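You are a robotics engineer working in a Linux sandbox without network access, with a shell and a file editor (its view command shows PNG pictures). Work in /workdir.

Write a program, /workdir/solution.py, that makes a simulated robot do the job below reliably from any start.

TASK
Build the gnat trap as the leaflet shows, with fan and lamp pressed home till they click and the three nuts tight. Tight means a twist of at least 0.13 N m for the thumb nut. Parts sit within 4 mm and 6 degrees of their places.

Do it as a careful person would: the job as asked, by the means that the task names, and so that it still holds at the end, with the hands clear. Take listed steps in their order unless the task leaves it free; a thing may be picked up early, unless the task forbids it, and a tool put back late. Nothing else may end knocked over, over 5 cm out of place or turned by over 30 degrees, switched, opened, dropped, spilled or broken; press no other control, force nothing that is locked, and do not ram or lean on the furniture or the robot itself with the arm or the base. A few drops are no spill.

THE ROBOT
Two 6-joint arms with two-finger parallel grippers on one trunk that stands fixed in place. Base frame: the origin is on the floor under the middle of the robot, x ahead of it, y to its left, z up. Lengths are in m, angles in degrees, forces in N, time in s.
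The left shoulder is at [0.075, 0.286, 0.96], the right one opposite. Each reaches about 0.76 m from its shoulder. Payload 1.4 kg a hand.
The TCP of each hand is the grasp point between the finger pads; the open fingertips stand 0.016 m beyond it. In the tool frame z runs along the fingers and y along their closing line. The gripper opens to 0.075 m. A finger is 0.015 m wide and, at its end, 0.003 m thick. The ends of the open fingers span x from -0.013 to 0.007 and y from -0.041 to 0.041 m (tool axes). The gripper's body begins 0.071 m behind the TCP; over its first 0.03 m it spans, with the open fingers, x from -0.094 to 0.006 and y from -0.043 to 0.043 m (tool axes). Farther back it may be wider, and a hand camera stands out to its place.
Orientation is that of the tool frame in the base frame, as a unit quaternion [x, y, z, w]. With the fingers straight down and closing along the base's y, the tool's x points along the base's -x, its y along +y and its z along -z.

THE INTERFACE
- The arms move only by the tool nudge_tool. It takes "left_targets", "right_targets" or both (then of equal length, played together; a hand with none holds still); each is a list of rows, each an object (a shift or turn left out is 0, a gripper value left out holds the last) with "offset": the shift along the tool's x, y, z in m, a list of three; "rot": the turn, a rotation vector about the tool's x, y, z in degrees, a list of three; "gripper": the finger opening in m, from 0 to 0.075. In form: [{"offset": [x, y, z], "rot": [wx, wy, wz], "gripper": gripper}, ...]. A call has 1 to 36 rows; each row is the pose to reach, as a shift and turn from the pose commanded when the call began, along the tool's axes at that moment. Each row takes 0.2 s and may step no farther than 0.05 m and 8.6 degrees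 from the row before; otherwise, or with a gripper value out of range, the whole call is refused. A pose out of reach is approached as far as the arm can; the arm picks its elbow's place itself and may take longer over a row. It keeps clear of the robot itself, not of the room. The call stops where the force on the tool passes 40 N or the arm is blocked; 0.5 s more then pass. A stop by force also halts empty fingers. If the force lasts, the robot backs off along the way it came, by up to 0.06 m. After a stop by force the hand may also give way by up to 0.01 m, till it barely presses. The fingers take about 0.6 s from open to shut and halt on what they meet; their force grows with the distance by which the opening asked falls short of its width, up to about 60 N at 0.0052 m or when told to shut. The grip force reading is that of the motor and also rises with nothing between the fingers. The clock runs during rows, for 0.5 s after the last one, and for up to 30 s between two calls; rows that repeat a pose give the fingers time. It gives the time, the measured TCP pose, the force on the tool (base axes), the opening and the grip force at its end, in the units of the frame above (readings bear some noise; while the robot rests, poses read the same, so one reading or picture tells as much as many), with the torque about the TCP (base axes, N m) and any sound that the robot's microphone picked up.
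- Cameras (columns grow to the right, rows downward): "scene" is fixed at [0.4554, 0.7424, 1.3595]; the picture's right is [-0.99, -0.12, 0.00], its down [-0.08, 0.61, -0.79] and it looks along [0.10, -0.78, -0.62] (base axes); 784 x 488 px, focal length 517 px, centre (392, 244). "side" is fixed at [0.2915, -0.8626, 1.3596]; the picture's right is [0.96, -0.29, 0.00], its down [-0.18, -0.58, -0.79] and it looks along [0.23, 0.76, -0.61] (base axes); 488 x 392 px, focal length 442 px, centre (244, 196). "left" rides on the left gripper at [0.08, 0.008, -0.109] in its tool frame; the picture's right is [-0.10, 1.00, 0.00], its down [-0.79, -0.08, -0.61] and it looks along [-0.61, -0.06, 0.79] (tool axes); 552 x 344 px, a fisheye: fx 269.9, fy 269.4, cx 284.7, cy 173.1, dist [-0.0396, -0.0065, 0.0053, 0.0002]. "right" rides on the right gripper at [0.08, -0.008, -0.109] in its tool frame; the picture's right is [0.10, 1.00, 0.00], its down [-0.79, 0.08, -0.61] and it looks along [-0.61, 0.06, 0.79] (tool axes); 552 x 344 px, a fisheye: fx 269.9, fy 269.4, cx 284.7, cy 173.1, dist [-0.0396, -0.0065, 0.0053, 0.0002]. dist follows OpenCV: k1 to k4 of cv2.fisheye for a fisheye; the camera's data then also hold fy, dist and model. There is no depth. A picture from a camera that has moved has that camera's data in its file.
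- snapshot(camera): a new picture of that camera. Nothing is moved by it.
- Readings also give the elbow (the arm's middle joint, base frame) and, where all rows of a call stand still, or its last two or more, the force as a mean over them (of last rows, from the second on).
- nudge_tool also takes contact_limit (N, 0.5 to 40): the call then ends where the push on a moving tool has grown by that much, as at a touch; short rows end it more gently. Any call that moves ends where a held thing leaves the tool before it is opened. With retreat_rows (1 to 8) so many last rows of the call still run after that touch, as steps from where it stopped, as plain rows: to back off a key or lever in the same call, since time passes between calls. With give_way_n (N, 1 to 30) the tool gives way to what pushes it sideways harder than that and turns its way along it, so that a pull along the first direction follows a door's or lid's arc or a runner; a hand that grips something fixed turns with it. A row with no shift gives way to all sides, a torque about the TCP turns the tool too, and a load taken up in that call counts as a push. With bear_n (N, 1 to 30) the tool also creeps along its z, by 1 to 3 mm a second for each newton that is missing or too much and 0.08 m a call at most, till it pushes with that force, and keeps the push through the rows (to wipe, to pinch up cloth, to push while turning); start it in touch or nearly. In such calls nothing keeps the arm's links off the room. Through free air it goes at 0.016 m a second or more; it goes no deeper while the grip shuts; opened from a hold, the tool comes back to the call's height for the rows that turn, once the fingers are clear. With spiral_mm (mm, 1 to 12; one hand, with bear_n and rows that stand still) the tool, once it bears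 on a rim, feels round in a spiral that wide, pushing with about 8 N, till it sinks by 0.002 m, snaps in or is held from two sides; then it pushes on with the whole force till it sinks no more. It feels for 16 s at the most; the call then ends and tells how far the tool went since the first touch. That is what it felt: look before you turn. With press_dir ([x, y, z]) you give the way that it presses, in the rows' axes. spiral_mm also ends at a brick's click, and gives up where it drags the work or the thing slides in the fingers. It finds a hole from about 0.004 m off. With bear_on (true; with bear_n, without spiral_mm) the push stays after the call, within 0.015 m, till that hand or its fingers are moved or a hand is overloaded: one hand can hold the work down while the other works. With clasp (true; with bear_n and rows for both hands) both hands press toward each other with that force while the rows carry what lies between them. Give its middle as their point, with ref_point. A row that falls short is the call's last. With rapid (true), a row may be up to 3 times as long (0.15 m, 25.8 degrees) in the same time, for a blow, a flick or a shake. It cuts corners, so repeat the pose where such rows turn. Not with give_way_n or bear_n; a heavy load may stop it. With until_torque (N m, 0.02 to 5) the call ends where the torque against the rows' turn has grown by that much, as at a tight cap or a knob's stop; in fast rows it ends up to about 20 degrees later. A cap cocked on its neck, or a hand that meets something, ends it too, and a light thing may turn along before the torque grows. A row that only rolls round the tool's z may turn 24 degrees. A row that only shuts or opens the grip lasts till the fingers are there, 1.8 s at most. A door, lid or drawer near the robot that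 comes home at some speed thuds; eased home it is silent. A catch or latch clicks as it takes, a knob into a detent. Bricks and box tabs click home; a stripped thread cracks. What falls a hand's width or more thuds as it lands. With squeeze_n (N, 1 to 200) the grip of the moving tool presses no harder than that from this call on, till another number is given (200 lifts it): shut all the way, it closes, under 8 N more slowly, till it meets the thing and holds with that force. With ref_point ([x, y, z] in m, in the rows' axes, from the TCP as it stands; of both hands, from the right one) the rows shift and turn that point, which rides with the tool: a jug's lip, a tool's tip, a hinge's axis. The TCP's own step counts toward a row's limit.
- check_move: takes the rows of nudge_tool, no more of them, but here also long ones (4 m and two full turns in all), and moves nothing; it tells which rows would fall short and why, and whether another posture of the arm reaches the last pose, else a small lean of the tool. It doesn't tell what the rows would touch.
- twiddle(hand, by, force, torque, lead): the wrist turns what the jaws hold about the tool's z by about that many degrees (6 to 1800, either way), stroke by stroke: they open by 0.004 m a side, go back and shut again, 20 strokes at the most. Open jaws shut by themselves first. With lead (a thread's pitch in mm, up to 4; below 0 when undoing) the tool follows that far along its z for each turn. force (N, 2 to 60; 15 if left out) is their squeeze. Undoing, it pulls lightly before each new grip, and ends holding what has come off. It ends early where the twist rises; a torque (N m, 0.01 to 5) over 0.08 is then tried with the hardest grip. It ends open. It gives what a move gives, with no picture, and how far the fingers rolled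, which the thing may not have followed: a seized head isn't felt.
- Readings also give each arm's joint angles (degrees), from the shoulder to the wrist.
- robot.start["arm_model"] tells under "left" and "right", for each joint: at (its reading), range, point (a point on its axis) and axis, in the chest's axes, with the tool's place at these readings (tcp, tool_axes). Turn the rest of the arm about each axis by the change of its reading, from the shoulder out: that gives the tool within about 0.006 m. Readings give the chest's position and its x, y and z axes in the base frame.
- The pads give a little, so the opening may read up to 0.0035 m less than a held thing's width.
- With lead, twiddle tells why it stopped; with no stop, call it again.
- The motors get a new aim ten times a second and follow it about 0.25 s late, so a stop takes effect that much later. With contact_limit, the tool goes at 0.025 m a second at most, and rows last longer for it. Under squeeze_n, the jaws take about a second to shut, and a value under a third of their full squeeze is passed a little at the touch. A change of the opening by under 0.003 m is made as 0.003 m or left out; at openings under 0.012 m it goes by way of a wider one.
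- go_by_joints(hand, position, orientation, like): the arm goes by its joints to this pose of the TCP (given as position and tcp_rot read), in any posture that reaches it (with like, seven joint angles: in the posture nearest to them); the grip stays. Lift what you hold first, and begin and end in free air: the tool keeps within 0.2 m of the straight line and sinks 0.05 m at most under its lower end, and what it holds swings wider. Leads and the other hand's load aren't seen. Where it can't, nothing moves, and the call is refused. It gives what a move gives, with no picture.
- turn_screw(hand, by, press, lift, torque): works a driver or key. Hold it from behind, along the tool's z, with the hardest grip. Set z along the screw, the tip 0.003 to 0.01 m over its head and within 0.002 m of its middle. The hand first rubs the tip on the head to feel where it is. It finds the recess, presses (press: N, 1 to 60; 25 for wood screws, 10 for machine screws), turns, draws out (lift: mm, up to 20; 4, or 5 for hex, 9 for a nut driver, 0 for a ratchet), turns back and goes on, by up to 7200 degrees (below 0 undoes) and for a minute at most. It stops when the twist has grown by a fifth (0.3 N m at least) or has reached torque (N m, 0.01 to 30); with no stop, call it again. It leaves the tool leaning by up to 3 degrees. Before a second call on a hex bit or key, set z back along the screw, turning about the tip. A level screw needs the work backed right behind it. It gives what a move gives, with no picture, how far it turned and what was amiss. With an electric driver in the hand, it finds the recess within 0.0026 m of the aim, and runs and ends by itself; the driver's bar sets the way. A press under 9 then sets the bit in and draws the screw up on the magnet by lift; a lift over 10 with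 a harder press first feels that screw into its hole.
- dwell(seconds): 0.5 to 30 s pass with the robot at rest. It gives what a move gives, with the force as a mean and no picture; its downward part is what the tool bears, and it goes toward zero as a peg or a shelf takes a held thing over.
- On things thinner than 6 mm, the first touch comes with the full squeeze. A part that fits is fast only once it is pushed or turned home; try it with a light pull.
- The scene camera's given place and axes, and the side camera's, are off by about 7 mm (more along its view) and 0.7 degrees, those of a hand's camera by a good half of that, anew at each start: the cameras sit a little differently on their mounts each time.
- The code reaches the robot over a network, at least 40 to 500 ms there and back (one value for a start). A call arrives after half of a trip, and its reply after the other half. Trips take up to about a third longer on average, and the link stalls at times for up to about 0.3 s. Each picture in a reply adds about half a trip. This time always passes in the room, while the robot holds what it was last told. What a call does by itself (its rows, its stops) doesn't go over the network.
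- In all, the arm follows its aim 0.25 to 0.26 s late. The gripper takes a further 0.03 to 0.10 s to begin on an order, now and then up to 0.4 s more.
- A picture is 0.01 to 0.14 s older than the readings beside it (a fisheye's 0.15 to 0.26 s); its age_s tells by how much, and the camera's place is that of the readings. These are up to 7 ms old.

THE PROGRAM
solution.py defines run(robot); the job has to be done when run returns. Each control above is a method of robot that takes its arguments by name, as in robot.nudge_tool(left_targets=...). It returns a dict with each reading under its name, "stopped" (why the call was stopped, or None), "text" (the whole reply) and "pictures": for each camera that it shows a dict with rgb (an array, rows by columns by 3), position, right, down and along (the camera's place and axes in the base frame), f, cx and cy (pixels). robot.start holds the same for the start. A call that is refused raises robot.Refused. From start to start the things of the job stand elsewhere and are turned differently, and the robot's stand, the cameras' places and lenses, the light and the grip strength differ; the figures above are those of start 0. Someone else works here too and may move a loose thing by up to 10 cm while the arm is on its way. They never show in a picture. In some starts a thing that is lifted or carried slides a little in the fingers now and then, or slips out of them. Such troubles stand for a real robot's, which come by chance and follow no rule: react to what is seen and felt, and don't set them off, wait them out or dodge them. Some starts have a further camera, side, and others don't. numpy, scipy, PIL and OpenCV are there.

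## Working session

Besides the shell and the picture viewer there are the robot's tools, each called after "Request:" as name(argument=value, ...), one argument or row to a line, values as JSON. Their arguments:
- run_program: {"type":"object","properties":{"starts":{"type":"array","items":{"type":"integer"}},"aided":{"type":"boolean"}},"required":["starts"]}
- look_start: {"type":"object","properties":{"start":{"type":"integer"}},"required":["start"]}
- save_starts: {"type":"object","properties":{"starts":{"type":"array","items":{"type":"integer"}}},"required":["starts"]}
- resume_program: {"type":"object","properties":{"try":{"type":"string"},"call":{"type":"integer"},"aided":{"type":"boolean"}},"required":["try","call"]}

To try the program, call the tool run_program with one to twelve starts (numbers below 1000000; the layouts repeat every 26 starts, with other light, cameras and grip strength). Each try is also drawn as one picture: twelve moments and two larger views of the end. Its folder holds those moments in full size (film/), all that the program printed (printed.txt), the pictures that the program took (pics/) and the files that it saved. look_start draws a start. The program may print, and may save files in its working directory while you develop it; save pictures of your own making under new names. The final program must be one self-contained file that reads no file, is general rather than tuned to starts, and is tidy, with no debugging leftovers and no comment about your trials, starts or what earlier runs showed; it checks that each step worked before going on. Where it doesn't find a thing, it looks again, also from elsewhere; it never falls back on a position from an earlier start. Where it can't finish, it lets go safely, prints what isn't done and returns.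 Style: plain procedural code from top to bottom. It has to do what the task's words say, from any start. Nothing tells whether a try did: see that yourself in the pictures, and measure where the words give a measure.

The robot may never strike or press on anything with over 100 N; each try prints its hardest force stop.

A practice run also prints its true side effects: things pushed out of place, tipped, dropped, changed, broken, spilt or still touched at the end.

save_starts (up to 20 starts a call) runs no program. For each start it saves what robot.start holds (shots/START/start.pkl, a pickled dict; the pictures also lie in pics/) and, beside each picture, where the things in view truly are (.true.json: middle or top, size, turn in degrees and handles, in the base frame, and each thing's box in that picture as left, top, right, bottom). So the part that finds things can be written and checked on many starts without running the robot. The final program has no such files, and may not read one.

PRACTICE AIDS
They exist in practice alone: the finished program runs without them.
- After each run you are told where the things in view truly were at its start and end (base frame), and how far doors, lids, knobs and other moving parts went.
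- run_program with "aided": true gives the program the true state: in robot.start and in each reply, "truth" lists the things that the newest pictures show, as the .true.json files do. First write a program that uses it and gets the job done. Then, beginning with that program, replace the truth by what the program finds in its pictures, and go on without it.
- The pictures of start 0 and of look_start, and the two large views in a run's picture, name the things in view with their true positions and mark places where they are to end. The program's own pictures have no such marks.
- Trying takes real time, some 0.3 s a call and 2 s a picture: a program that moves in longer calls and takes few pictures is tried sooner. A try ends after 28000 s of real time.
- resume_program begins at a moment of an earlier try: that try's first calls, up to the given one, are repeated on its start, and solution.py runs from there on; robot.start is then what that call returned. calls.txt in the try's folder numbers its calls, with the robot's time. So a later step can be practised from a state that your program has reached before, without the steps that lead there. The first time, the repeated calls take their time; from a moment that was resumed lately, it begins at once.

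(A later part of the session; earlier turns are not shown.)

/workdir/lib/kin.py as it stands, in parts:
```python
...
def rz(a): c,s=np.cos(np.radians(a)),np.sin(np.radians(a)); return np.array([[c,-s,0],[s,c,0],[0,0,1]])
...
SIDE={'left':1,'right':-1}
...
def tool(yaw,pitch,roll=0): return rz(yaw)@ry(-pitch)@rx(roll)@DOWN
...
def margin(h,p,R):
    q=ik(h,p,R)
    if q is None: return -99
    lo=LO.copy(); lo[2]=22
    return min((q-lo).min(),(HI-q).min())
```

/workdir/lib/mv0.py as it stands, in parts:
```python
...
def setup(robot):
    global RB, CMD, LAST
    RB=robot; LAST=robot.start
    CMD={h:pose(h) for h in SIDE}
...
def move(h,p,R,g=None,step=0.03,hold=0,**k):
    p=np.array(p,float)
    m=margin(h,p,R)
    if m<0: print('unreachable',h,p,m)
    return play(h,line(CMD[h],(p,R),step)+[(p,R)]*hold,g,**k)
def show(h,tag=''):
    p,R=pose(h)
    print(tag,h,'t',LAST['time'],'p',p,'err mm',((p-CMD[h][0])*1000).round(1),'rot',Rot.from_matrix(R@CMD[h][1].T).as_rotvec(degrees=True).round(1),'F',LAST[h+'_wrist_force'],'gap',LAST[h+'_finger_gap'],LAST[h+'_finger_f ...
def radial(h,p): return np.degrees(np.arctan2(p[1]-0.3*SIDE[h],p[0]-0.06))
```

```bash
cd /workdir; cat > tmp/rect.py <<'E'
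import cv2,glob,numpy as np,json
def proj(c,P):
    M=np.array([c['right'],c['down'],c['along']]); v=(P-np.array(c['position']))@M.T
    if 'dist' not in c: return np.stack([c['cx']+c['f']*v[...,0]/v[...,2],c['cy']+c['f']*v[...,1]/v[...,2]],-1)
    r=np.hypot(v[...,0],v[...,1]);t=np.arctan2(r,v[...,2]);k=c['dist'];d=t*(1+k[0]*t**2+k[1]*t**4+k[2]*t**6+k[3]*t**8)/r
    return np.stack([c['cx']+c['f']*d*v[...,0],c['cy']+c['fy']*d*v[...,1]],-1)
if __name__=='__main__':
  f=sorted(glob.glob('runs/006_start12/pics/0*.png'))[4:]
  ims=[]
  for x in f:
    c=json.load(open(x[:-3]+'json'));im=cv2.imread(x)
    u,v=np.meshgrid(np.arange(900)*0.0005,np.arange(620)*0.0005)
    P=np.array([0.90,0.17,0.98])+u[...,None]*[0,-1,0]+v[...,None]*[-0.5,0,-0.866]
    m=proj(c,P).astype(np.float32)
    ims.append(cv2.remap(im,m[...,0],m[...,1],cv2.INTER_LANCZOS4))
  cv2.imwrite('tmp/a.png',np.vstack([np.hstack([ims[5],ims[1]]),np.hstack([ims[7],ims[2]])]))
E
python3 tmp/rect.py
```

```text
(no output)
```

View /workdir/tmp/a.png

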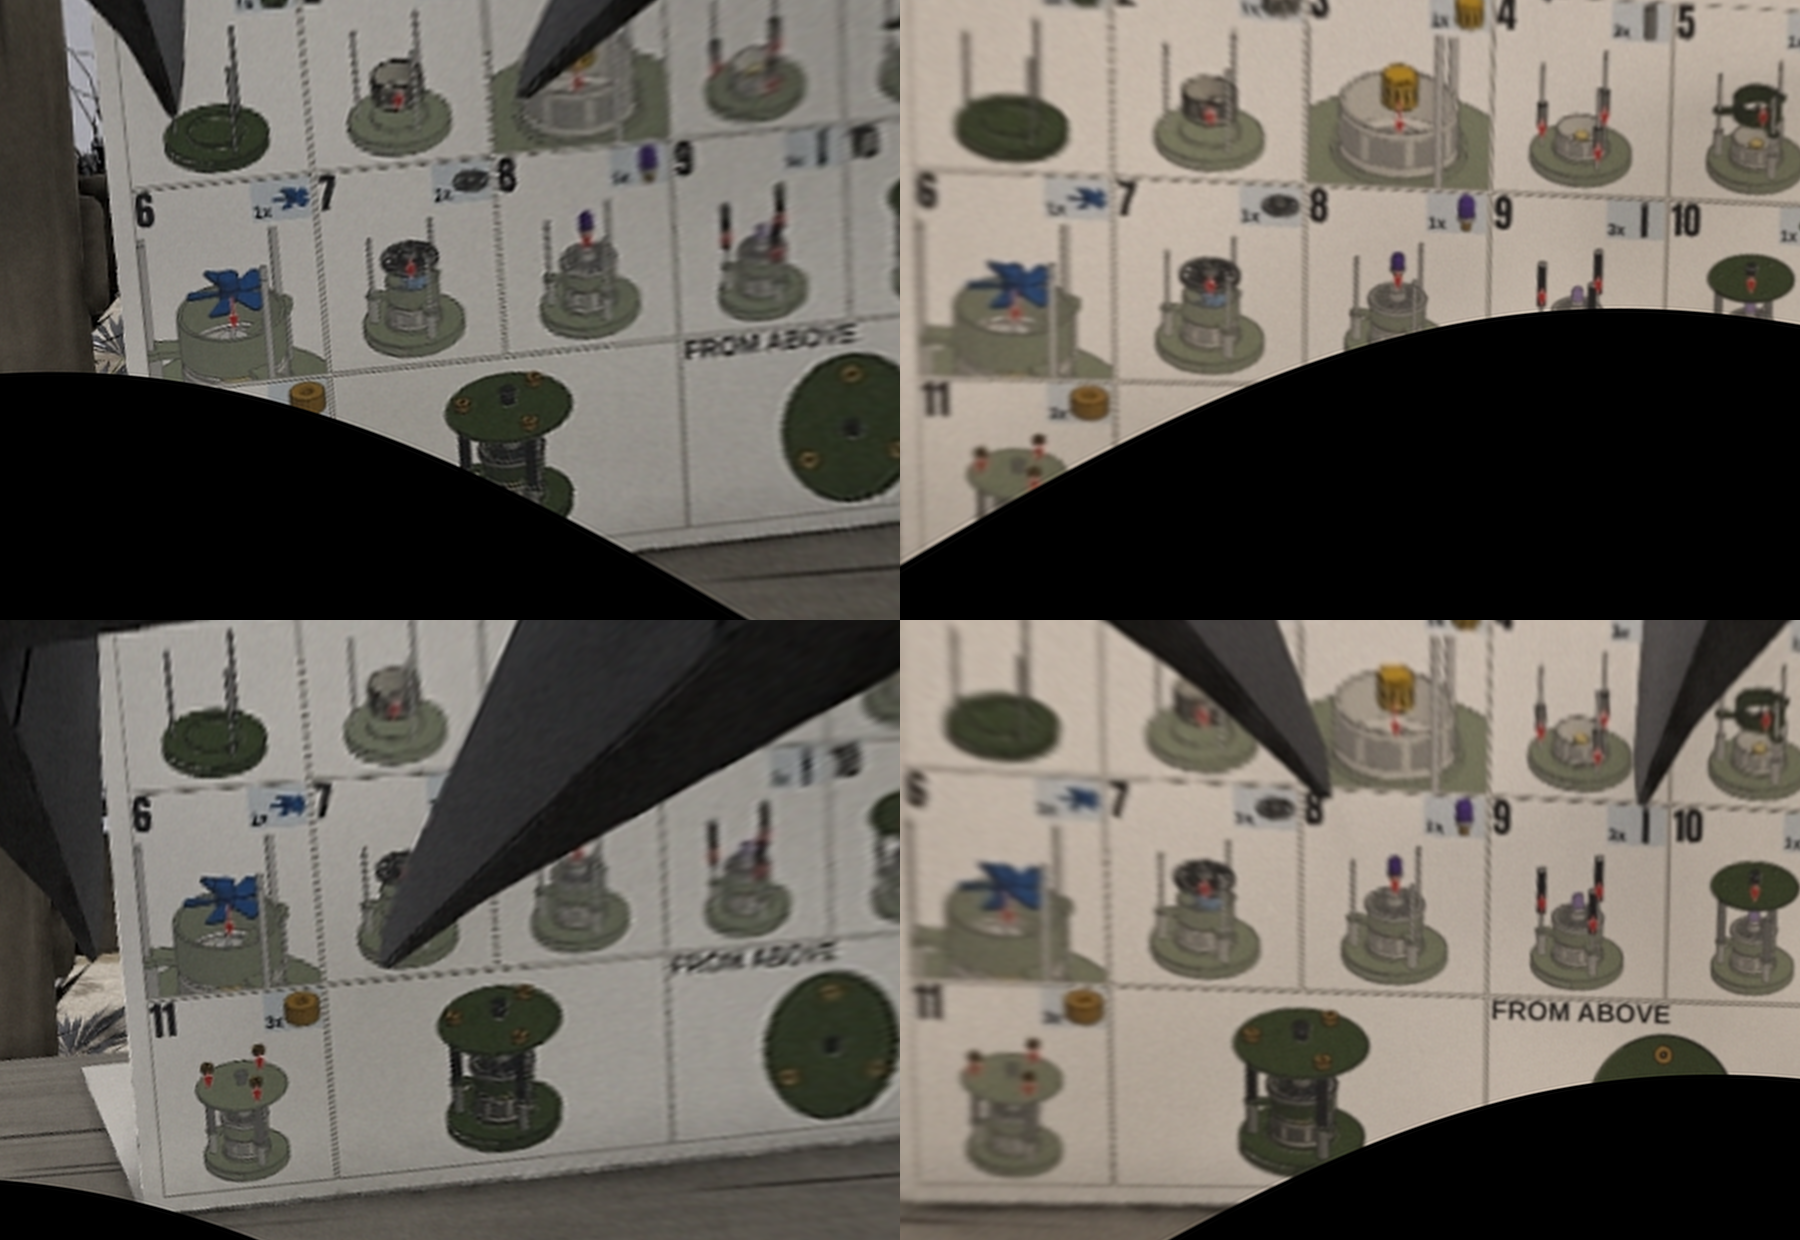

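```bash
cd /workdir; cat >> lib/mv0.py <<'E'
LOG=[]
def snap(h,tag=''):
    r=RB.snapshot(camera=h)
    LOG.append(dict(tag=tag,h=h,pic=r['pictures'][h],truth=r.get('truth'),read={k:v for k,v in LAST.items() if k not in('pictures','truth','text')},cmd=dict(CMD)))
    return r['pictures'][h]
def dump(): pickle.dump(LOG,open('log.pkl','wb'))
E
cat > tmp/e.py <<'E'
def run(robot):
    setup(robot)
    T={}
    for t in robot.start['truth']: T.setdefault(t['name'],[]).append(np.array(t['centre']))
    print(robot.start['truth'][0])
    move('right',[0.3,-0.4,1.0],tool(0,10))
    def look(h,name,p,views):
        for dz,back,pit,dy in views:
            y=radial(h,p)+dy
            q=np.array(p)+[0,0,dz]-rz(y)@[back,0,0]
            if margin(h,q,tool(y,pit))<1: print('skip',name,dz,back,pit,dy); continue
            move(h,q,tool(y,pit),hold=1); show(h,name); snap(h,name)
    h='left'
    move(h,[0.35,0.3,0.97],tool(0,10),hold=1); snap(h,'over')
    V=[(0.13,0,0,0),(0.06,0.0,0,0),(0.06,-0.02,10,30),(0.05,0.0,25,0),(0.13,0,20,0)]
    for n in ('scent lure','fan rotor','lamp grid','fan duct','catch cup'):
        look(h,n,T[n][0],V)
    move(h,[0.4,0.1,0.97],tool(-20,20))
    look(h,'base',T['gnat trap base'][0],[(0.13,0.04,15,0),(0.13,0,30,0),(0.13,-0.05,30,0),(0.13,0.08,45,0)])
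    move(h,[0.3,0.35,0.97],tool(0,10),hold=1); snap(h,'over')
    h='right'
    snap(h,'over')
    look(h,'base',T['gnat trap base'][0],[(0.13,0.06,5,0),(0.13,0,15,0),(0.13,-0.05,30,0),(0.13,0.08,45,0)])
    move(h,[0.4,-0.3,0.95],tool(0,10))
    look(h,'roof',T['rain roof'][0],[(0.15,0,15,0),(0.06,0,15,0),(0.06,0.0,35,0),(0.15,0,15,0)])
    look(h,'nut',T['thumb nut'][0],[(0.15,0,15,0),(0.04,0,5,0),(0.03,0.0,35,0),(0.15,0,15,0)])
    look(h,'long',T['long spacer'][2],[(0.15,0,0,0),(0.075,0,0,0),(0.075,0.0,25,0),(0.15,0,15,0)])
    move(h,[0.3,-0.2,0.93],tool(0,0))
    look(h,'lamp',T['violet lamp'][0],[(0.15,0,0,0),(0.06,0,0,0),(0.05,0.0,0,40),(0.15,0,0,0)])
    dump()
E
cat lib/kin.py lib/mv0.py tmp/e.py > solution.py
```

```text
(no output)
```

Request:
run_program(
  starts=[12],
  aided=true,
)

```text
start 12: the program ran to its end; ended at 109 s after 89 calls; force stops 2, the hardest at 62 N; side effects: none; picture: runs/007_start12/film.png
truly, at the start (base frame, m): gnat trap base middle [0.49, -0.06, 0.807], turned -90.0 degrees; catch cup middle [0.412, 0.105, 0.74], turned -154.0 degrees; scent lure middle [0.38, 0.272, 0.732], turned -117.0 degrees; fan duct middle [0.553, 0.16, 0.737], turned 96.0 degrees; lamp grid middle [0.55, 0.295, 0.732], turned -90.0 degrees; rain roof middle [0.587, -0.303, 0.736], turned -176.0 degrees; short spacer middle [0.646, -0.081, 0.742], turned 80.0 degrees; long spacer middle [0.392, -0.195, 0.774], turned -89.0 degrees; short spacer middle [0.276, -0.174, 0.742], turned 44.0 degrees; long spacer middle [0.393, -0.245, 0.774], turned -89.0 degrees; short spacer middle [0.352, -0.201, 0.752], turned -40.0 degrees; long spacer middle [0.394, -0.295, 0.774], turned -89.0 degrees; fan rotor middle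 [0.478, 0.417, 0.73], turned 57.0 degrees; violet lamp middle [0.354, -0.123, 0.731], turned 146.0 degrees; thumb nut middle [0.511, -0.519, 0.726], turned 28.0 degrees; thumb nut middle [0.447, -0.195, 0.726], turned -67.0 degrees
truly, at the end (base frame, m): gnat trap base middle [0.491, -0.06, 0.807], turned -90.0 degrees; catch cup middle [0.412, 0.105, 0.74], turned -154.0 degrees; scent lure middle [0.38, 0.272, 0.732], turned -117.0 degrees; fan duct middle [0.553, 0.16, 0.737], turned 96.0 degrees; lamp grid middle [0.55, 0.295, 0.732], turned -90.0 degrees; rain roof middle [0.587, -0.303, 0.736], turned -176.0 degrees; short spacer middle [0.646, -0.081, 0.742], turned 80.0 degrees; long spacer middle [0.391, -0.194, 0.774], turned -90.0 degrees; short spacer middle [0.276, -0.174, 0.742], turned 44.0 degrees; long spacer middle [0.393, -0.245, 0.774], turned -89.0 degrees; short spacer middle [0.352, -0.201, 0.752], turned -40.0 degrees; long spacer middle [0.394, -0.295, 0.774], turned -89.0 degrees; fan rotor middle [0.478, 0.417, 0.73], turned 57.0 degrees; violet lamp middle [0.354, -0.123, 0.731], turned 146.0 degrees; thumb nut middle [0.511, -0.519, 0.726], turned 28.0 degrees; thumb nut middle [0.447, -0.195, 0.726], turned -67.0 degrees
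  0.2] F [-3.7, -2.7, -0.5] gap 0.075 0.1
base right t 66.7 p [ 0.4898 -0.0592  0.937 ] err mm [-0.2  0.8  0. ] rot [-0.1 -0.2  0.1] F [-4.0, -2.7, -1.0] gap 0.075 0.0
base right t 68.6 p [ 0.5325 -0.0351  0.9369] err mm [-1.2  0.5 -0.1] rot [-0.3  0.2 -0.1] F [-2.5, -0.7, -0.7] gap 0.075 0.0
base right t 71.0 p [ 0.4199 -0.0991  0.9359] err mm [-0.2 -0.1 -1.1] rot [-0.3  0.3 -0.2] F [2.2, 0.0, 0.9] gap 0.075 0.1
skip roof 0.15 0 15 0
roof right t 76.4 p [ 0.5888 -0.3024  0.7976] err mm [1.8 0.6 1.6] rot [ 0.2 -0.1  0. ] F [-4.7, -0.1, -0.1] gap 0.075 0.1
roof right t 78.7 p [ 0.5868 -0.3026  0.7953] err mm [-0.2  0.4 -0.7] rot [0.1 0.3 0.1] F [4.8, -0.6, -1.4] gap 0.075 0.0
skip roof 0.15 0 15 0
nut right t 81.9 p [ 0.5117 -0.5181  0.8779] err mm [0.7 0.9 1.9] rot [-0.1 -0.2  0.1] F [-3.0, 1.7, 0.1] gap 0.075 0.0
nut right t 84.0 p [ 0.5117 -0.5178  0.7667] err mm [0.7 1.2 0.7] rot [-0.3 -0.1  0.2] F [-6.6, 2.7, 0.9] gap 0.075 0.0
nut right t 86.3 p [ 0.511  -0.5179  0.7552] err mm [ 0.   1.1 -0.8] rot [-0.   0.3  0.1] F [2.2, -1.3, -0.7] gap 0.075 0.0
nut right t 88.4 p [ 0.5115 -0.5185  0.8758] err mm [ 0.5  0.5 -0.2] rot [-0.2 -0.  -0.1] F [-6.1, 3.0, -0.2] gap 0.075 0.0
long right t 91.5 p [ 0.3944 -0.2944  0.9232] err mm [ 0.4  0.6 -0.8] rot [-0.2 -0.   0.1] F [2.0, 0.2, 0.6] gap 0.075 0.1
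long right t 93.5 p [ 0.3937 -0.2942  0.8503] err mm [-0.3  0.8  1.3] rot [-0.2 -0.   0.1] F [0.8, -0.6, 1.5] gap 0.075 0.0
long right t 95.8 p [ 0.3938 -0.2947  0.8489] err mm [-0.2  0.3 -0.1] rot [ 0.  0. -0.] F [1.2, -1.1, 0.0] gap 0.075 0.0
long right t 97.7 p [ 0.3939 -0.2949  0.9236] err mm [-0.1  0.1 -0.4] rot [-0.1  0.1 -0.1] F [-1.6, 0.2, -0.2] gap 0.075 0.0
lamp right t 102.0 p [ 0.3536 -0.1228  0.8814] err mm [-0.4  0.2  0.4] rot [ 0.1 -0.1 -0.2] F [-2.0, -2.2, -0.4] gap 0.075 0.1
stopped stopped in row 5 (right hand): the force on the tool passed its limit at 62 N (the readings are from after the stop); the commanded pose is now the measured one
lamp right t 103.9 p [ 0.353  -0.1293  0.837 ] err mm [0. 0. 0.] rot [0. 0. 0.] F [-2.2, -1.3, -0.6] gap 0.075 0.0
stopped stopped in row 6 (right hand): the force on the tool passed its limit at 45 N (the readings are from after the stop); the commanded pose is now the measured one
lamp right t 106.6 p [ 0.3492 -0.1593  0.8252] err mm [0. 0. 0.] rot [0. 0. 0.] F [1.4, 1.8, 4.9] gap 0.075 0.0
lamp right t 108.7 p [ 0.355  -0.1184  0.8801] err mm [ 1.   4.6 -0.9] rot [2.3 0.3 0.5] F [1.2, 0.2, 0.5] gap 0.075 0.0
```

```bash
cd /workdir; cat > tmp/mont.py <<'E'
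import pickle,cv2,numpy as np,sys
def mont(ims,cols,out):
    H=max(i.shape[0] for i in ims);W=max(i.shape[1] for i in ims)
    ims=[cv2.copyMakeBorder(i,0,H-i.shape[0],0,W-i.shape[1],cv2.BORDER_CONSTANT) for i in ims]
    while len(ims)%cols: ims.append(ims[0]*0)
    cv2.imwrite(out,np.vstack([np.hstack(ims[i:i+cols]) for i in range(0,len(ims),cols)]))
if __name__=='__main__':
    L=pickle.load(open(sys.argv[1]+'/log.pkl','rb'))
    idx=eval(sys.argv[2]); sc=float(sys.argv[3]) if len(sys.argv)>3 else 1; cols=int(sys.argv[4]) if len(sys.argv)>4 else 3
    crop=eval(sys.argv[5]) if len(sys.argv)>5 else None
    ims=[]
    for i in idx:
        if i>=len(L): break
        im=L[i]['pic']['rgb'][:,:,::-1].copy()
        if crop: im=im[crop[1]:crop[3],crop[0]:crop[2]]
        im=cv2.resize(im,None,fx=sc,fy=sc,interpolation=cv2.INTER_CUBIC)
        cv2.putText(im,f"{i} {L[i]['tag']}",(5,18),0,0.6,(0,0,255),2); ims.append(im)
    mont(ims,cols,'tmp/a.png')
E
python3 tmp/mont.py runs/007_start12 "range(0,44)" 0.55 6; cp tmp/a.png tmp/b.png
```

```text
(no output)
```

View /workdir/tmp/b.png

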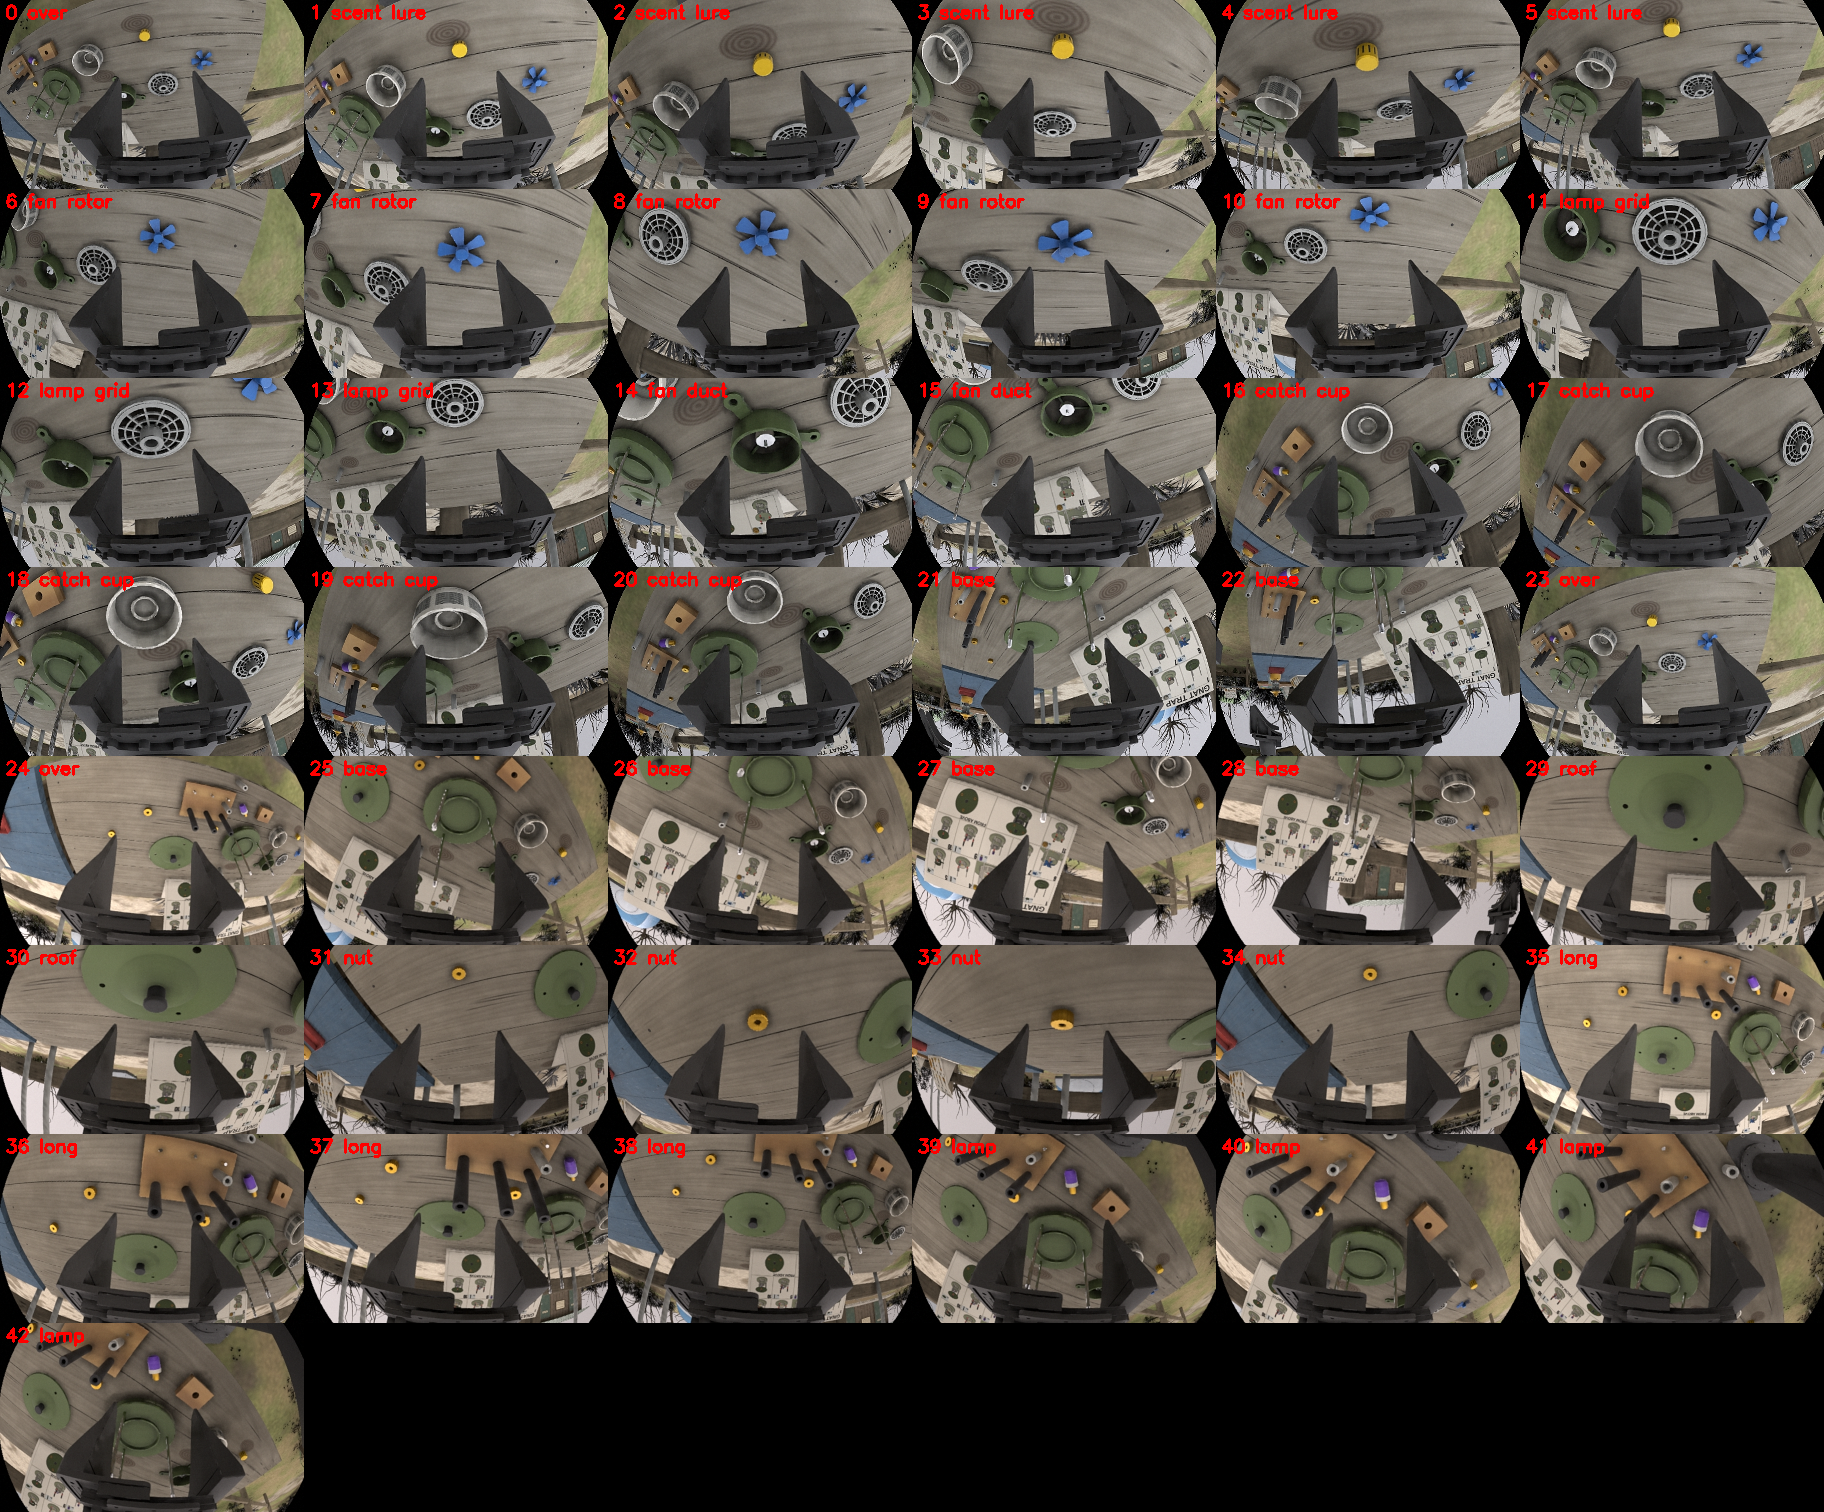

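```bash
cd /workdir; cat > tmp/zoom.py <<'E'
import sys;sys.path.insert(0,'tmp')
from mont import *
L=pickle.load(open(sys.argv[1]+'/log.pkl','rb'))
ims=[]
for i,x,y,r in eval(sys.argv[2]):
    im=L[i]['pic']['rgb'][:,:,::-1]
    im=cv2.copyMakeBorder(im,200,200,200,200,cv2.BORDER_CONSTANT)[y-r+200:y+r+200,x-r+200:x+r+200]
    im=cv2.resize(im,(450,450),interpolation=cv2.INTER_CUBIC)
    im=(255*(im/255.)**0.75).astype(np.uint8)
    cv2.putText(im,f"{i}",(5,18),0,0.6,(0,0,255),2); ims.append(im)
mont(ims,4,'tmp/a.png')
E
python3 tmp/zoom.py runs/007_start12 "[(4,275,103,35),(8,280,80,60),(9,278,95,60),(11,272,78,75),(12,275,90,80),(14,290,105,100),(18,262,80,75),(19,262,105,78),(25,280,110,90),(29,285,70,130),(33,272,135,30),(32,272,140,30)]"
```

```text
(no output)
```

View /workdir/tmp/a.png

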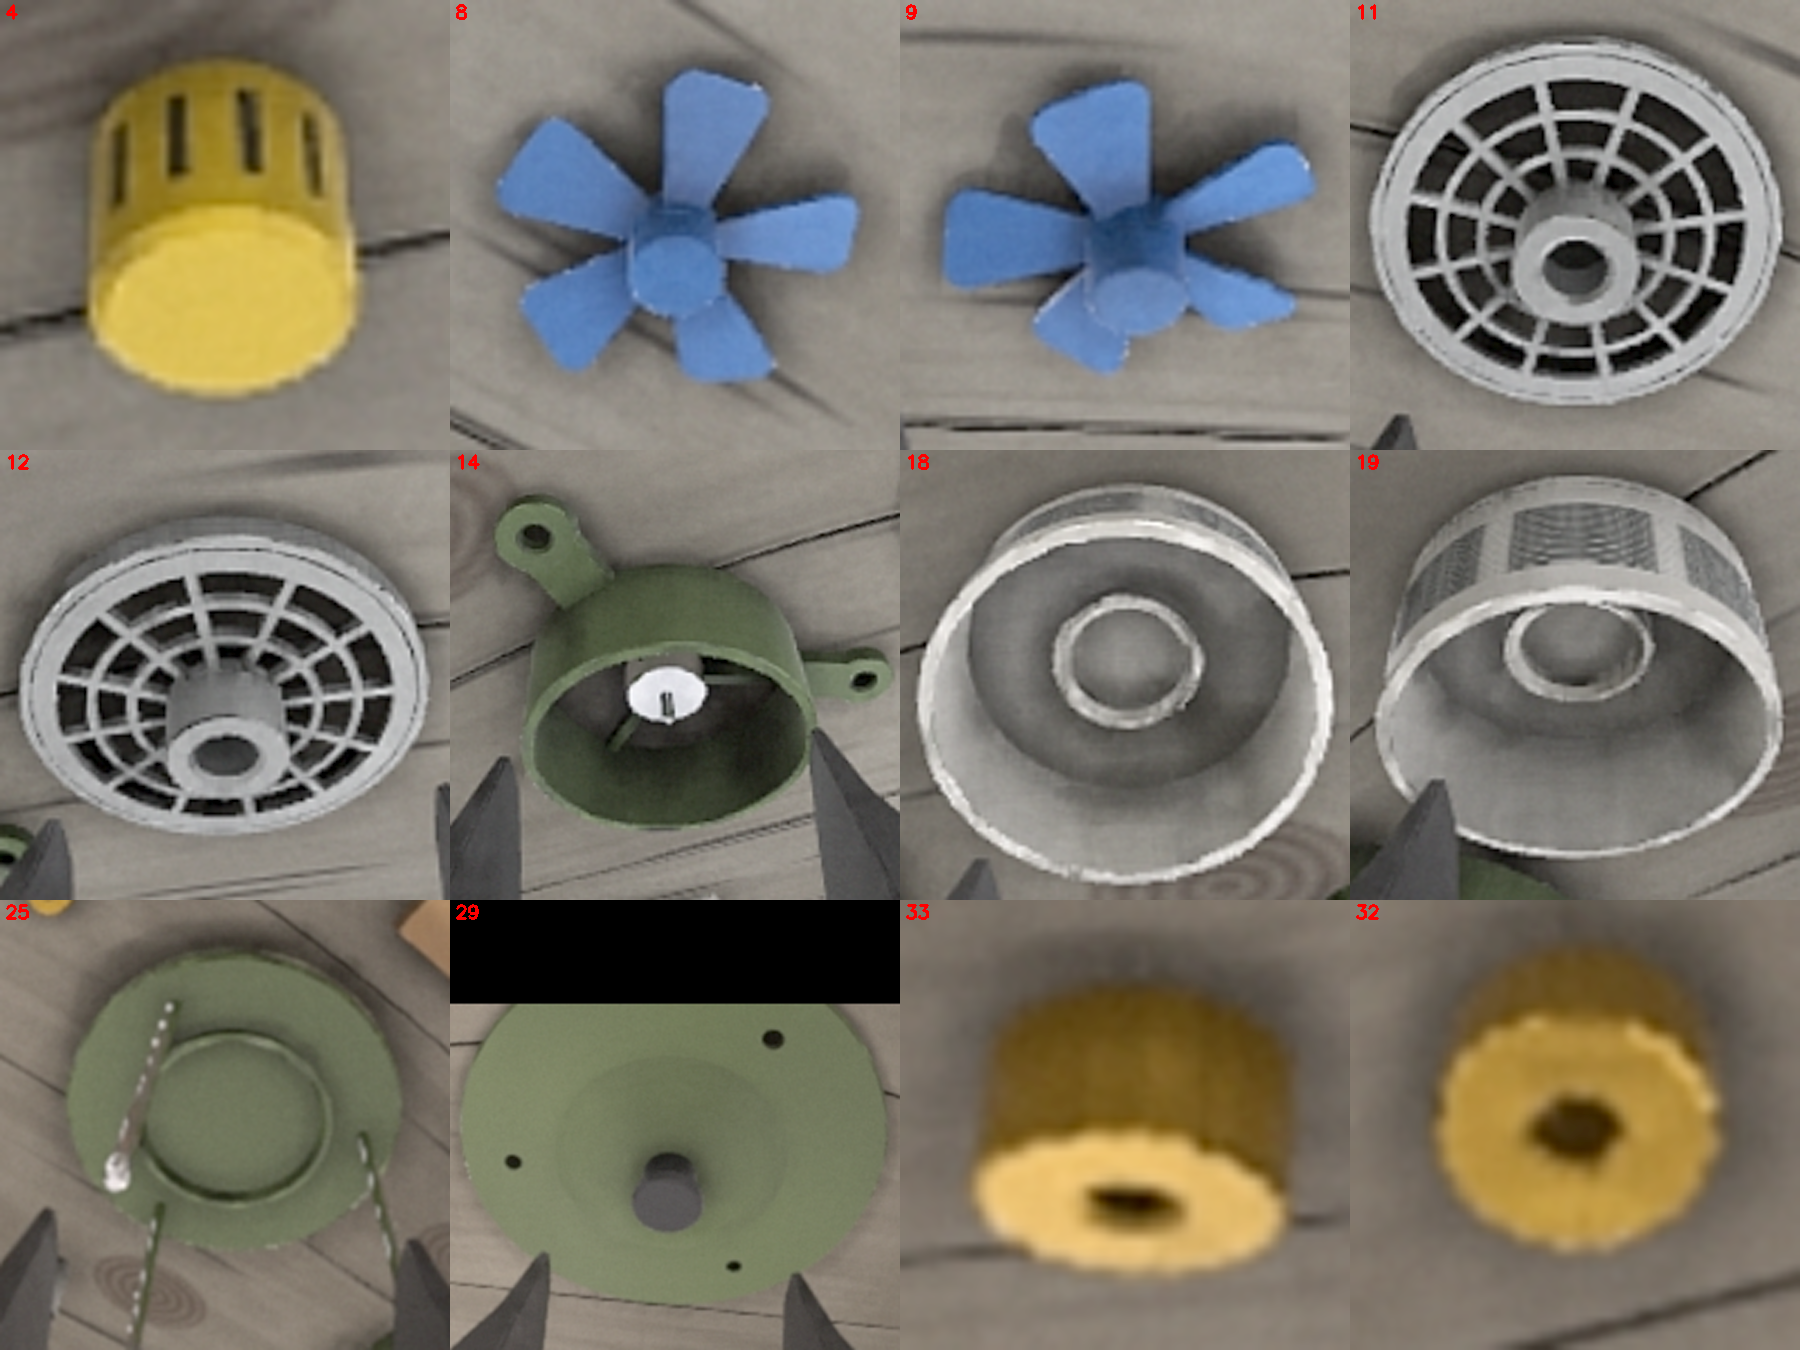

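```bash
cd /workdir; cat > tmp/boxfit.py <<'E'
import sys;sys.path.insert(0,'lib')
from kin import *
import pickle
from scipy.optimize import least_squares
np.set_printoptions(precision=2,suppress=True,linewidth=170)
def projv(c,v):
    r=np.hypot(v[...,0],v[...,1]);t=np.arctan2(r,v[...,2]);k=c['dist'];d=t*(1+k[0]*t**2+k[1]*t**4+k[2]*t**6+k[3]*t**8)/r
    return np.stack([c['cx']+c['f']*d*v[...,0],c['cy']+c['fy']*d*v[...,1]],-1)
a=np.linspace(0,2*np.pi,48,endpoint=False)
def circ(r,z): return np.stack([r*np.cos(a),r*np.sin(a),z+0*a],1)
def shape(t):
    n=t['name'];s=t['size'];h=s[2]/2
    if t['tilt']>3: return None
    if n in('scent lure','short spacer','long spacer','thumb nut','catch cup'): return np.vstack([circ(s[0]/2,-h),circ(s[0]/2,h)])
    if n=='lamp grid': return np.vstack([circ(0.045,-h),circ(0.045,-h+0.009),circ(0.012,h)])
    if n=='rain roof': return np.vstack([circ(0.088,-h),circ(0.088,-h+0.003),circ(0.01,h)])
def camM(c): return np.array([c['right'],c['down'],c['along']]).T
def boxres(e,p,M):
    c=e['pic'];out=[]
    for t in e['truth']:
        s=shape(t)
        if s is None or 'box' not in t: continue
        uv=projv(c,(s+t['centre']-p)@M)
        b=np.array(t['box'],float); m=np.r_[uv.min(0),uv.max(0)]
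        if b[0]<2 or b[1]<2 or b[2]>549 or b[3]>341: continue
        out.append(m-b)
    return np.array(out).reshape(-1,4)
if __name__=='__main__':
  L=pickle.load(open(sys.argv[1]+'/log.pkl','rb'))
  print(L[3]['truth'][:2]); print(L[3]['read'])
  for i,e in enumerate(L):
    c=e['pic'];M=camM(c);p=np.array(c['position'])
    f=lambda x:boxres(e,p+x[:3]*1e-3,Rot.from_rotvec(x[3:],degrees=True).as_matrix()@M).ravel()
    n=len(f(np.zeros(6)))//4
    if n<4: continue
    x=np.zeros(6)
    for sc in (5,1,0.5): x=least_squares(f,x,loss='cauchy',f_scale=sc).x
    r=f(x).reshape(-1,4)
    dR=Rot.from_rotvec(x[3:],degrees=True).as_matrix()
    tcp=np.array(e['read'][e['h']+'_position']);Rt=Rot.from_quat(e['read'][e['h']+'_tcp_rot']).as_matrix()
    print(i,e['h'],n,'dcam',x[:3],'rot',x[3:],'rot tool',Rt.T@x[3:],'dtcp',(p+x[:3]*1e-3+dR@(tcp-p)-tcp)*1e3,'med',np.median(r,0),np.median(abs(r)).round(2))
E
python3 tmp/boxfit.py runs/007_start12
```

```text
[{'name': 'gnat trap base', 'centre': [0.49, -0.06, 0.807], 'size': [0.164, 0.164, 0.175], 'yaw': -90.0, 'tilt': 0, 'foot_top_z': [0.72, 0.895]}, {'name': 'catch cup', 'centre': [0.412, 0.105, 0.74], 'size': [0.082, 0.082, 0.04], 'yaw': -154.0, 'tilt': 0, 'foot_top_z': [0.72, 0.76]}]
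{'stopped': None, 'time': 11.4, 'left_position': [0.3969, 0.2802, 0.7912], 'left_tcp_rot': [-0.215, 0.973, 0.018, 0.083], 'left_wrist_force': [1.7, -1.0, -0.5], 'left_torque': [-0.01, 0.0, 0.01], 'left_finger_gap': 0.075, 'left_finger_force': 0.1, 'left_joint angles': [2.2, 27.8, 0.0, 114.8, 28.7, 94.5, 26.8], 'left_elbow': [0.2029, 0.2939, 1.194], 'right_position': [0.2995, -0.3999, 1.0], 'right_tcp_rot': [0.0, 0.996, -0.003, 0.084], 'right_wrist_force': [-0.6, 0.4, -0.3], 'right_torque': [-0.04, 0.01, -0.01], 'right_finger_gap': 0.075, 'right_finger_force': 0.1, 'right_joint angles': [-21.2, -2.2, 0.0, 101.2, 71.8, 86.9, -20.9], 'right_elbow': [0.0689, -0.304, 1.2241], "left joints allow a turn about the tool's z of": [150.0, -90.0], 'chest position': [-0.0002, 0.0, 0.9601], 'chest axes': [[1.0, 0.0, 0.0], [0.0, 1.0, 0.0], [0.0, 0.0, 1.0]]}
```

```bash
cd /workdir; cat > tmp/t.py <<'E'
import sys;sys.path.insert(0,'tmp')
from boxfit import *
import json
for i in range(0,26):
  S=pickle.load(open(f'shots/{i}/start.pkl','rb'))
  for h in SIDE:
    e=dict(pic=S['pictures'][h],truth=json.load(open(f'shots/{i}/pics/000_{h}.true.json'))['things'])
    c=e['pic'];M=camM(c);p=np.array(c['position'])
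    f=lambda x:np.r_[boxres(e,p+x[:3]*1e-3,Rot.from_rotvec(x[3:],degrees=True).as_matrix()@M).ravel(),x[:3]*0.05]
    n=len(f(np.zeros(6)))//4
    if n<5: continue
    x=np.zeros(6)
    for sc in (5,1,0.5): x=least_squares(f,x,loss='cauchy',f_scale=sc).x
    r=f(x)[:-3].reshape(-1,4)
    dR=Rot.from_rotvec(x[3:],degrees=True).as_matrix()
    tcp=np.array(S[h+'_position'])
    print(i,h,n,'dcam',x[:3],'rot',x[3:],'dtcp',(p+x[:3]*1e-3+dR@(tcp-p)-tcp)*1e3,np.median(abs(r)).round(2))
E
python3 tmp/t.py | head -30
cat > tmp/ortho.py <<'E'
import sys;sys.path.insert(0,'tmp')
from rect import *
from mont import *
L=pickle.load(open('runs/007_start12/log.pkl','rb'))
ims=[]
for i in (0,1,6,16,25,35):
    c=L[i]['pic']
    u,v=np.meshgrid(np.arange(900)*0.001,np.arange(550)*0.001)
    P=np.array([0.2,0.55 if i<22 else 0.25,0.72])+u[...,None]*[0,-1,0]+v[...,None]*[1,0,0]
    m=proj(c,P).astype(np.float32)
    ims.append(cv2.remap(c['rgb'][:,:,::-1],m[...,0],m[...,1],cv2.INTER_CUBIC))
mont(ims,2,'tmp/a.png')
E
python3 tmp/ortho.py
```

```text
0 left 12 dcam [1.94 2.72 8.19] rot [3.69 1.16 3.16] dtcp [-0.11 14.1   6.41] 0.79
0 right 11 dcam [1.73 0.48 1.65] rot [0.04 0.42 1.26] dtcp [0.73 2.29 1.07] 0.45
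1 left 11 dcam [-5.21  3.76 -1.74] rot [ 0.6  -0.84  1.13] dtcp [-3.49  6.5  -0.62] 0.4
1 right 8 dcam [ -2.32   0.92 -11.48] rot [ 1.45 -2.06 -1.  ] dtcp [ 1.69  2.22 -8.31] 0.49
2 left 11 dcam [-2.42  1.67 -2.71] rot [ 1.78 -1.8  -1.98] dtcp [ 0.72  2.17 -0.34] 0.34
2 right 12 dcam [ 4.03  4.78 -0.6 ] rot [ 0.05  0.9  -3.19] dtcp [ 2.7   0.45 -1.84] 0.32
3 left 11 dcam [ 0.97  5.48 -1.23] rot [ 0.71 -0.14 -2.15] dtcp [ 0.87  3.83 -1.15] 0.61
3 right 9 dcam [11.29 -2.84 12.45] rot [-0.66  3.02 -1.26] dtcp [ 5.62 -5.85  8.23] 0.38
4 left 10 dcam [ 0.64  8.23 -4.66] rot [-1.57 -1.49 -0.2 ] dtcp [ 3.41  4.98 -2.28] 0.34
4 right 12 dcam [-1.91  0.79  3.97] rot [-0.54  2.08 -1.5 ] dtcp [-5.71 -2.31  1.05] 0.42
5 left 12 dcam [ 2.78  1.9  -4.95] rot [ 1.12 -1.29 -1.11] dtcp [ 5.03  2.45 -3.31] 0.63
5 right 12 dcam [5.11 4.88 1.47] rot [ 2.12  3.23 -1.41] dtcp [-1.    7.13 -2.59] 0.55
6 left 11 dcam [ -9.84  -9.97 -13.95] rot [-1.81 -4.08 -0.06] dtcp [ -2.33 -13.39  -7.62] 0.36
6 right 12 dcam [2.94 1.63 2.72] rot [-0.75  0.13  0.71] dtcp [2.57 1.2  2.42] 0.51
7 left 12 dcam [-1.67  0.16 -2.91] rot [-0.62  0.06  0.15] dtcp [-1.76 -0.82 -2.88] 0.41
7 right 11 dcam [ 2.53  6.86 -0.9 ] rot [-2.54  1.3  -0.82] dtcp [ 0.1   0.85 -2.9 ] 0.39
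8 left 7 dcam [-6.59  1.28 -3.31] rot [-1.76 -5.16  2.6 ] dtcp [3.08 1.96 4.57] 0.45
8 right 12 dcam [ 3.26 -5.48  0.96] rot [ 0.7  -0.05  3.21] dtcp [2.68 0.31 1.18] 0.36
9 left 12 dcam [-11.54  -7.96  -5.67] rot [-0.37 -3.09 -0.56] dtcp [-5.89 -9.46 -1.13] 0.45
9 right 10 dcam [ 7.29 -8.02 -6.41] rot [1.33 0.81 4.19] dtcp [ 4.88  0.37 -7.27] 0.46
10 left 11 dcam [ 7.98 -2.02 -1.35] rot [2.86 1.98 2.48] dtcp [ 4.35  6.84 -4.22] 0.41
10 right 10 dcam [-2.37  6.27 -3.77] rot [-1.01 -0.56 -1.96] dtcp [-1.19  1.63 -3.07] 0.35
11 left 11 dcam [-1.84  0.3  -3.6 ] rot [-0.56  0.34 -2.04] dtcp [-2.8  -3.63 -3.99] 0.96
11 right 9 dcam [5.11 3.   0.51] rot [ 1.68  0.18 -3.89] dtcp [5.19 0.71 0.44] 0.53
12 left 11 dcam [ 6.37 10.89  4.62] rot [ 1.57  2.14 -3.47] dtcp [1.71 9.2  1.47] 0.45
12 right 12 dcam [ 6.09 -0.88 -0.86] rot [-1.76  2.13  1.7 ] dtcp [ 1.74 -1.97 -3.99] 0.34
13 left 10 dcam [-7.2  -4.26 -9.17] rot [-1.32 -0.6   2.85] dtcp [-5.72 -2.75 -8.17] 0.42
13 right 10 dcam [3.58 0.69 6.09] rot [ 2.39  2.73 -3.58] dtcp [-1.15  0.46  2.76] 0.71
14 left 12 dcam [ 6.64 -0.59 -2.49] rot [1.12 1.81 2.18] dtcp [ 3.39  4.57 -5.12] 0.58
14 right 10 dcam [ 7.19 -4.23 -1.92] rot [2.39 1.11 0.29] dtcp [ 5.01  0.76 -3.06] 0.5
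```

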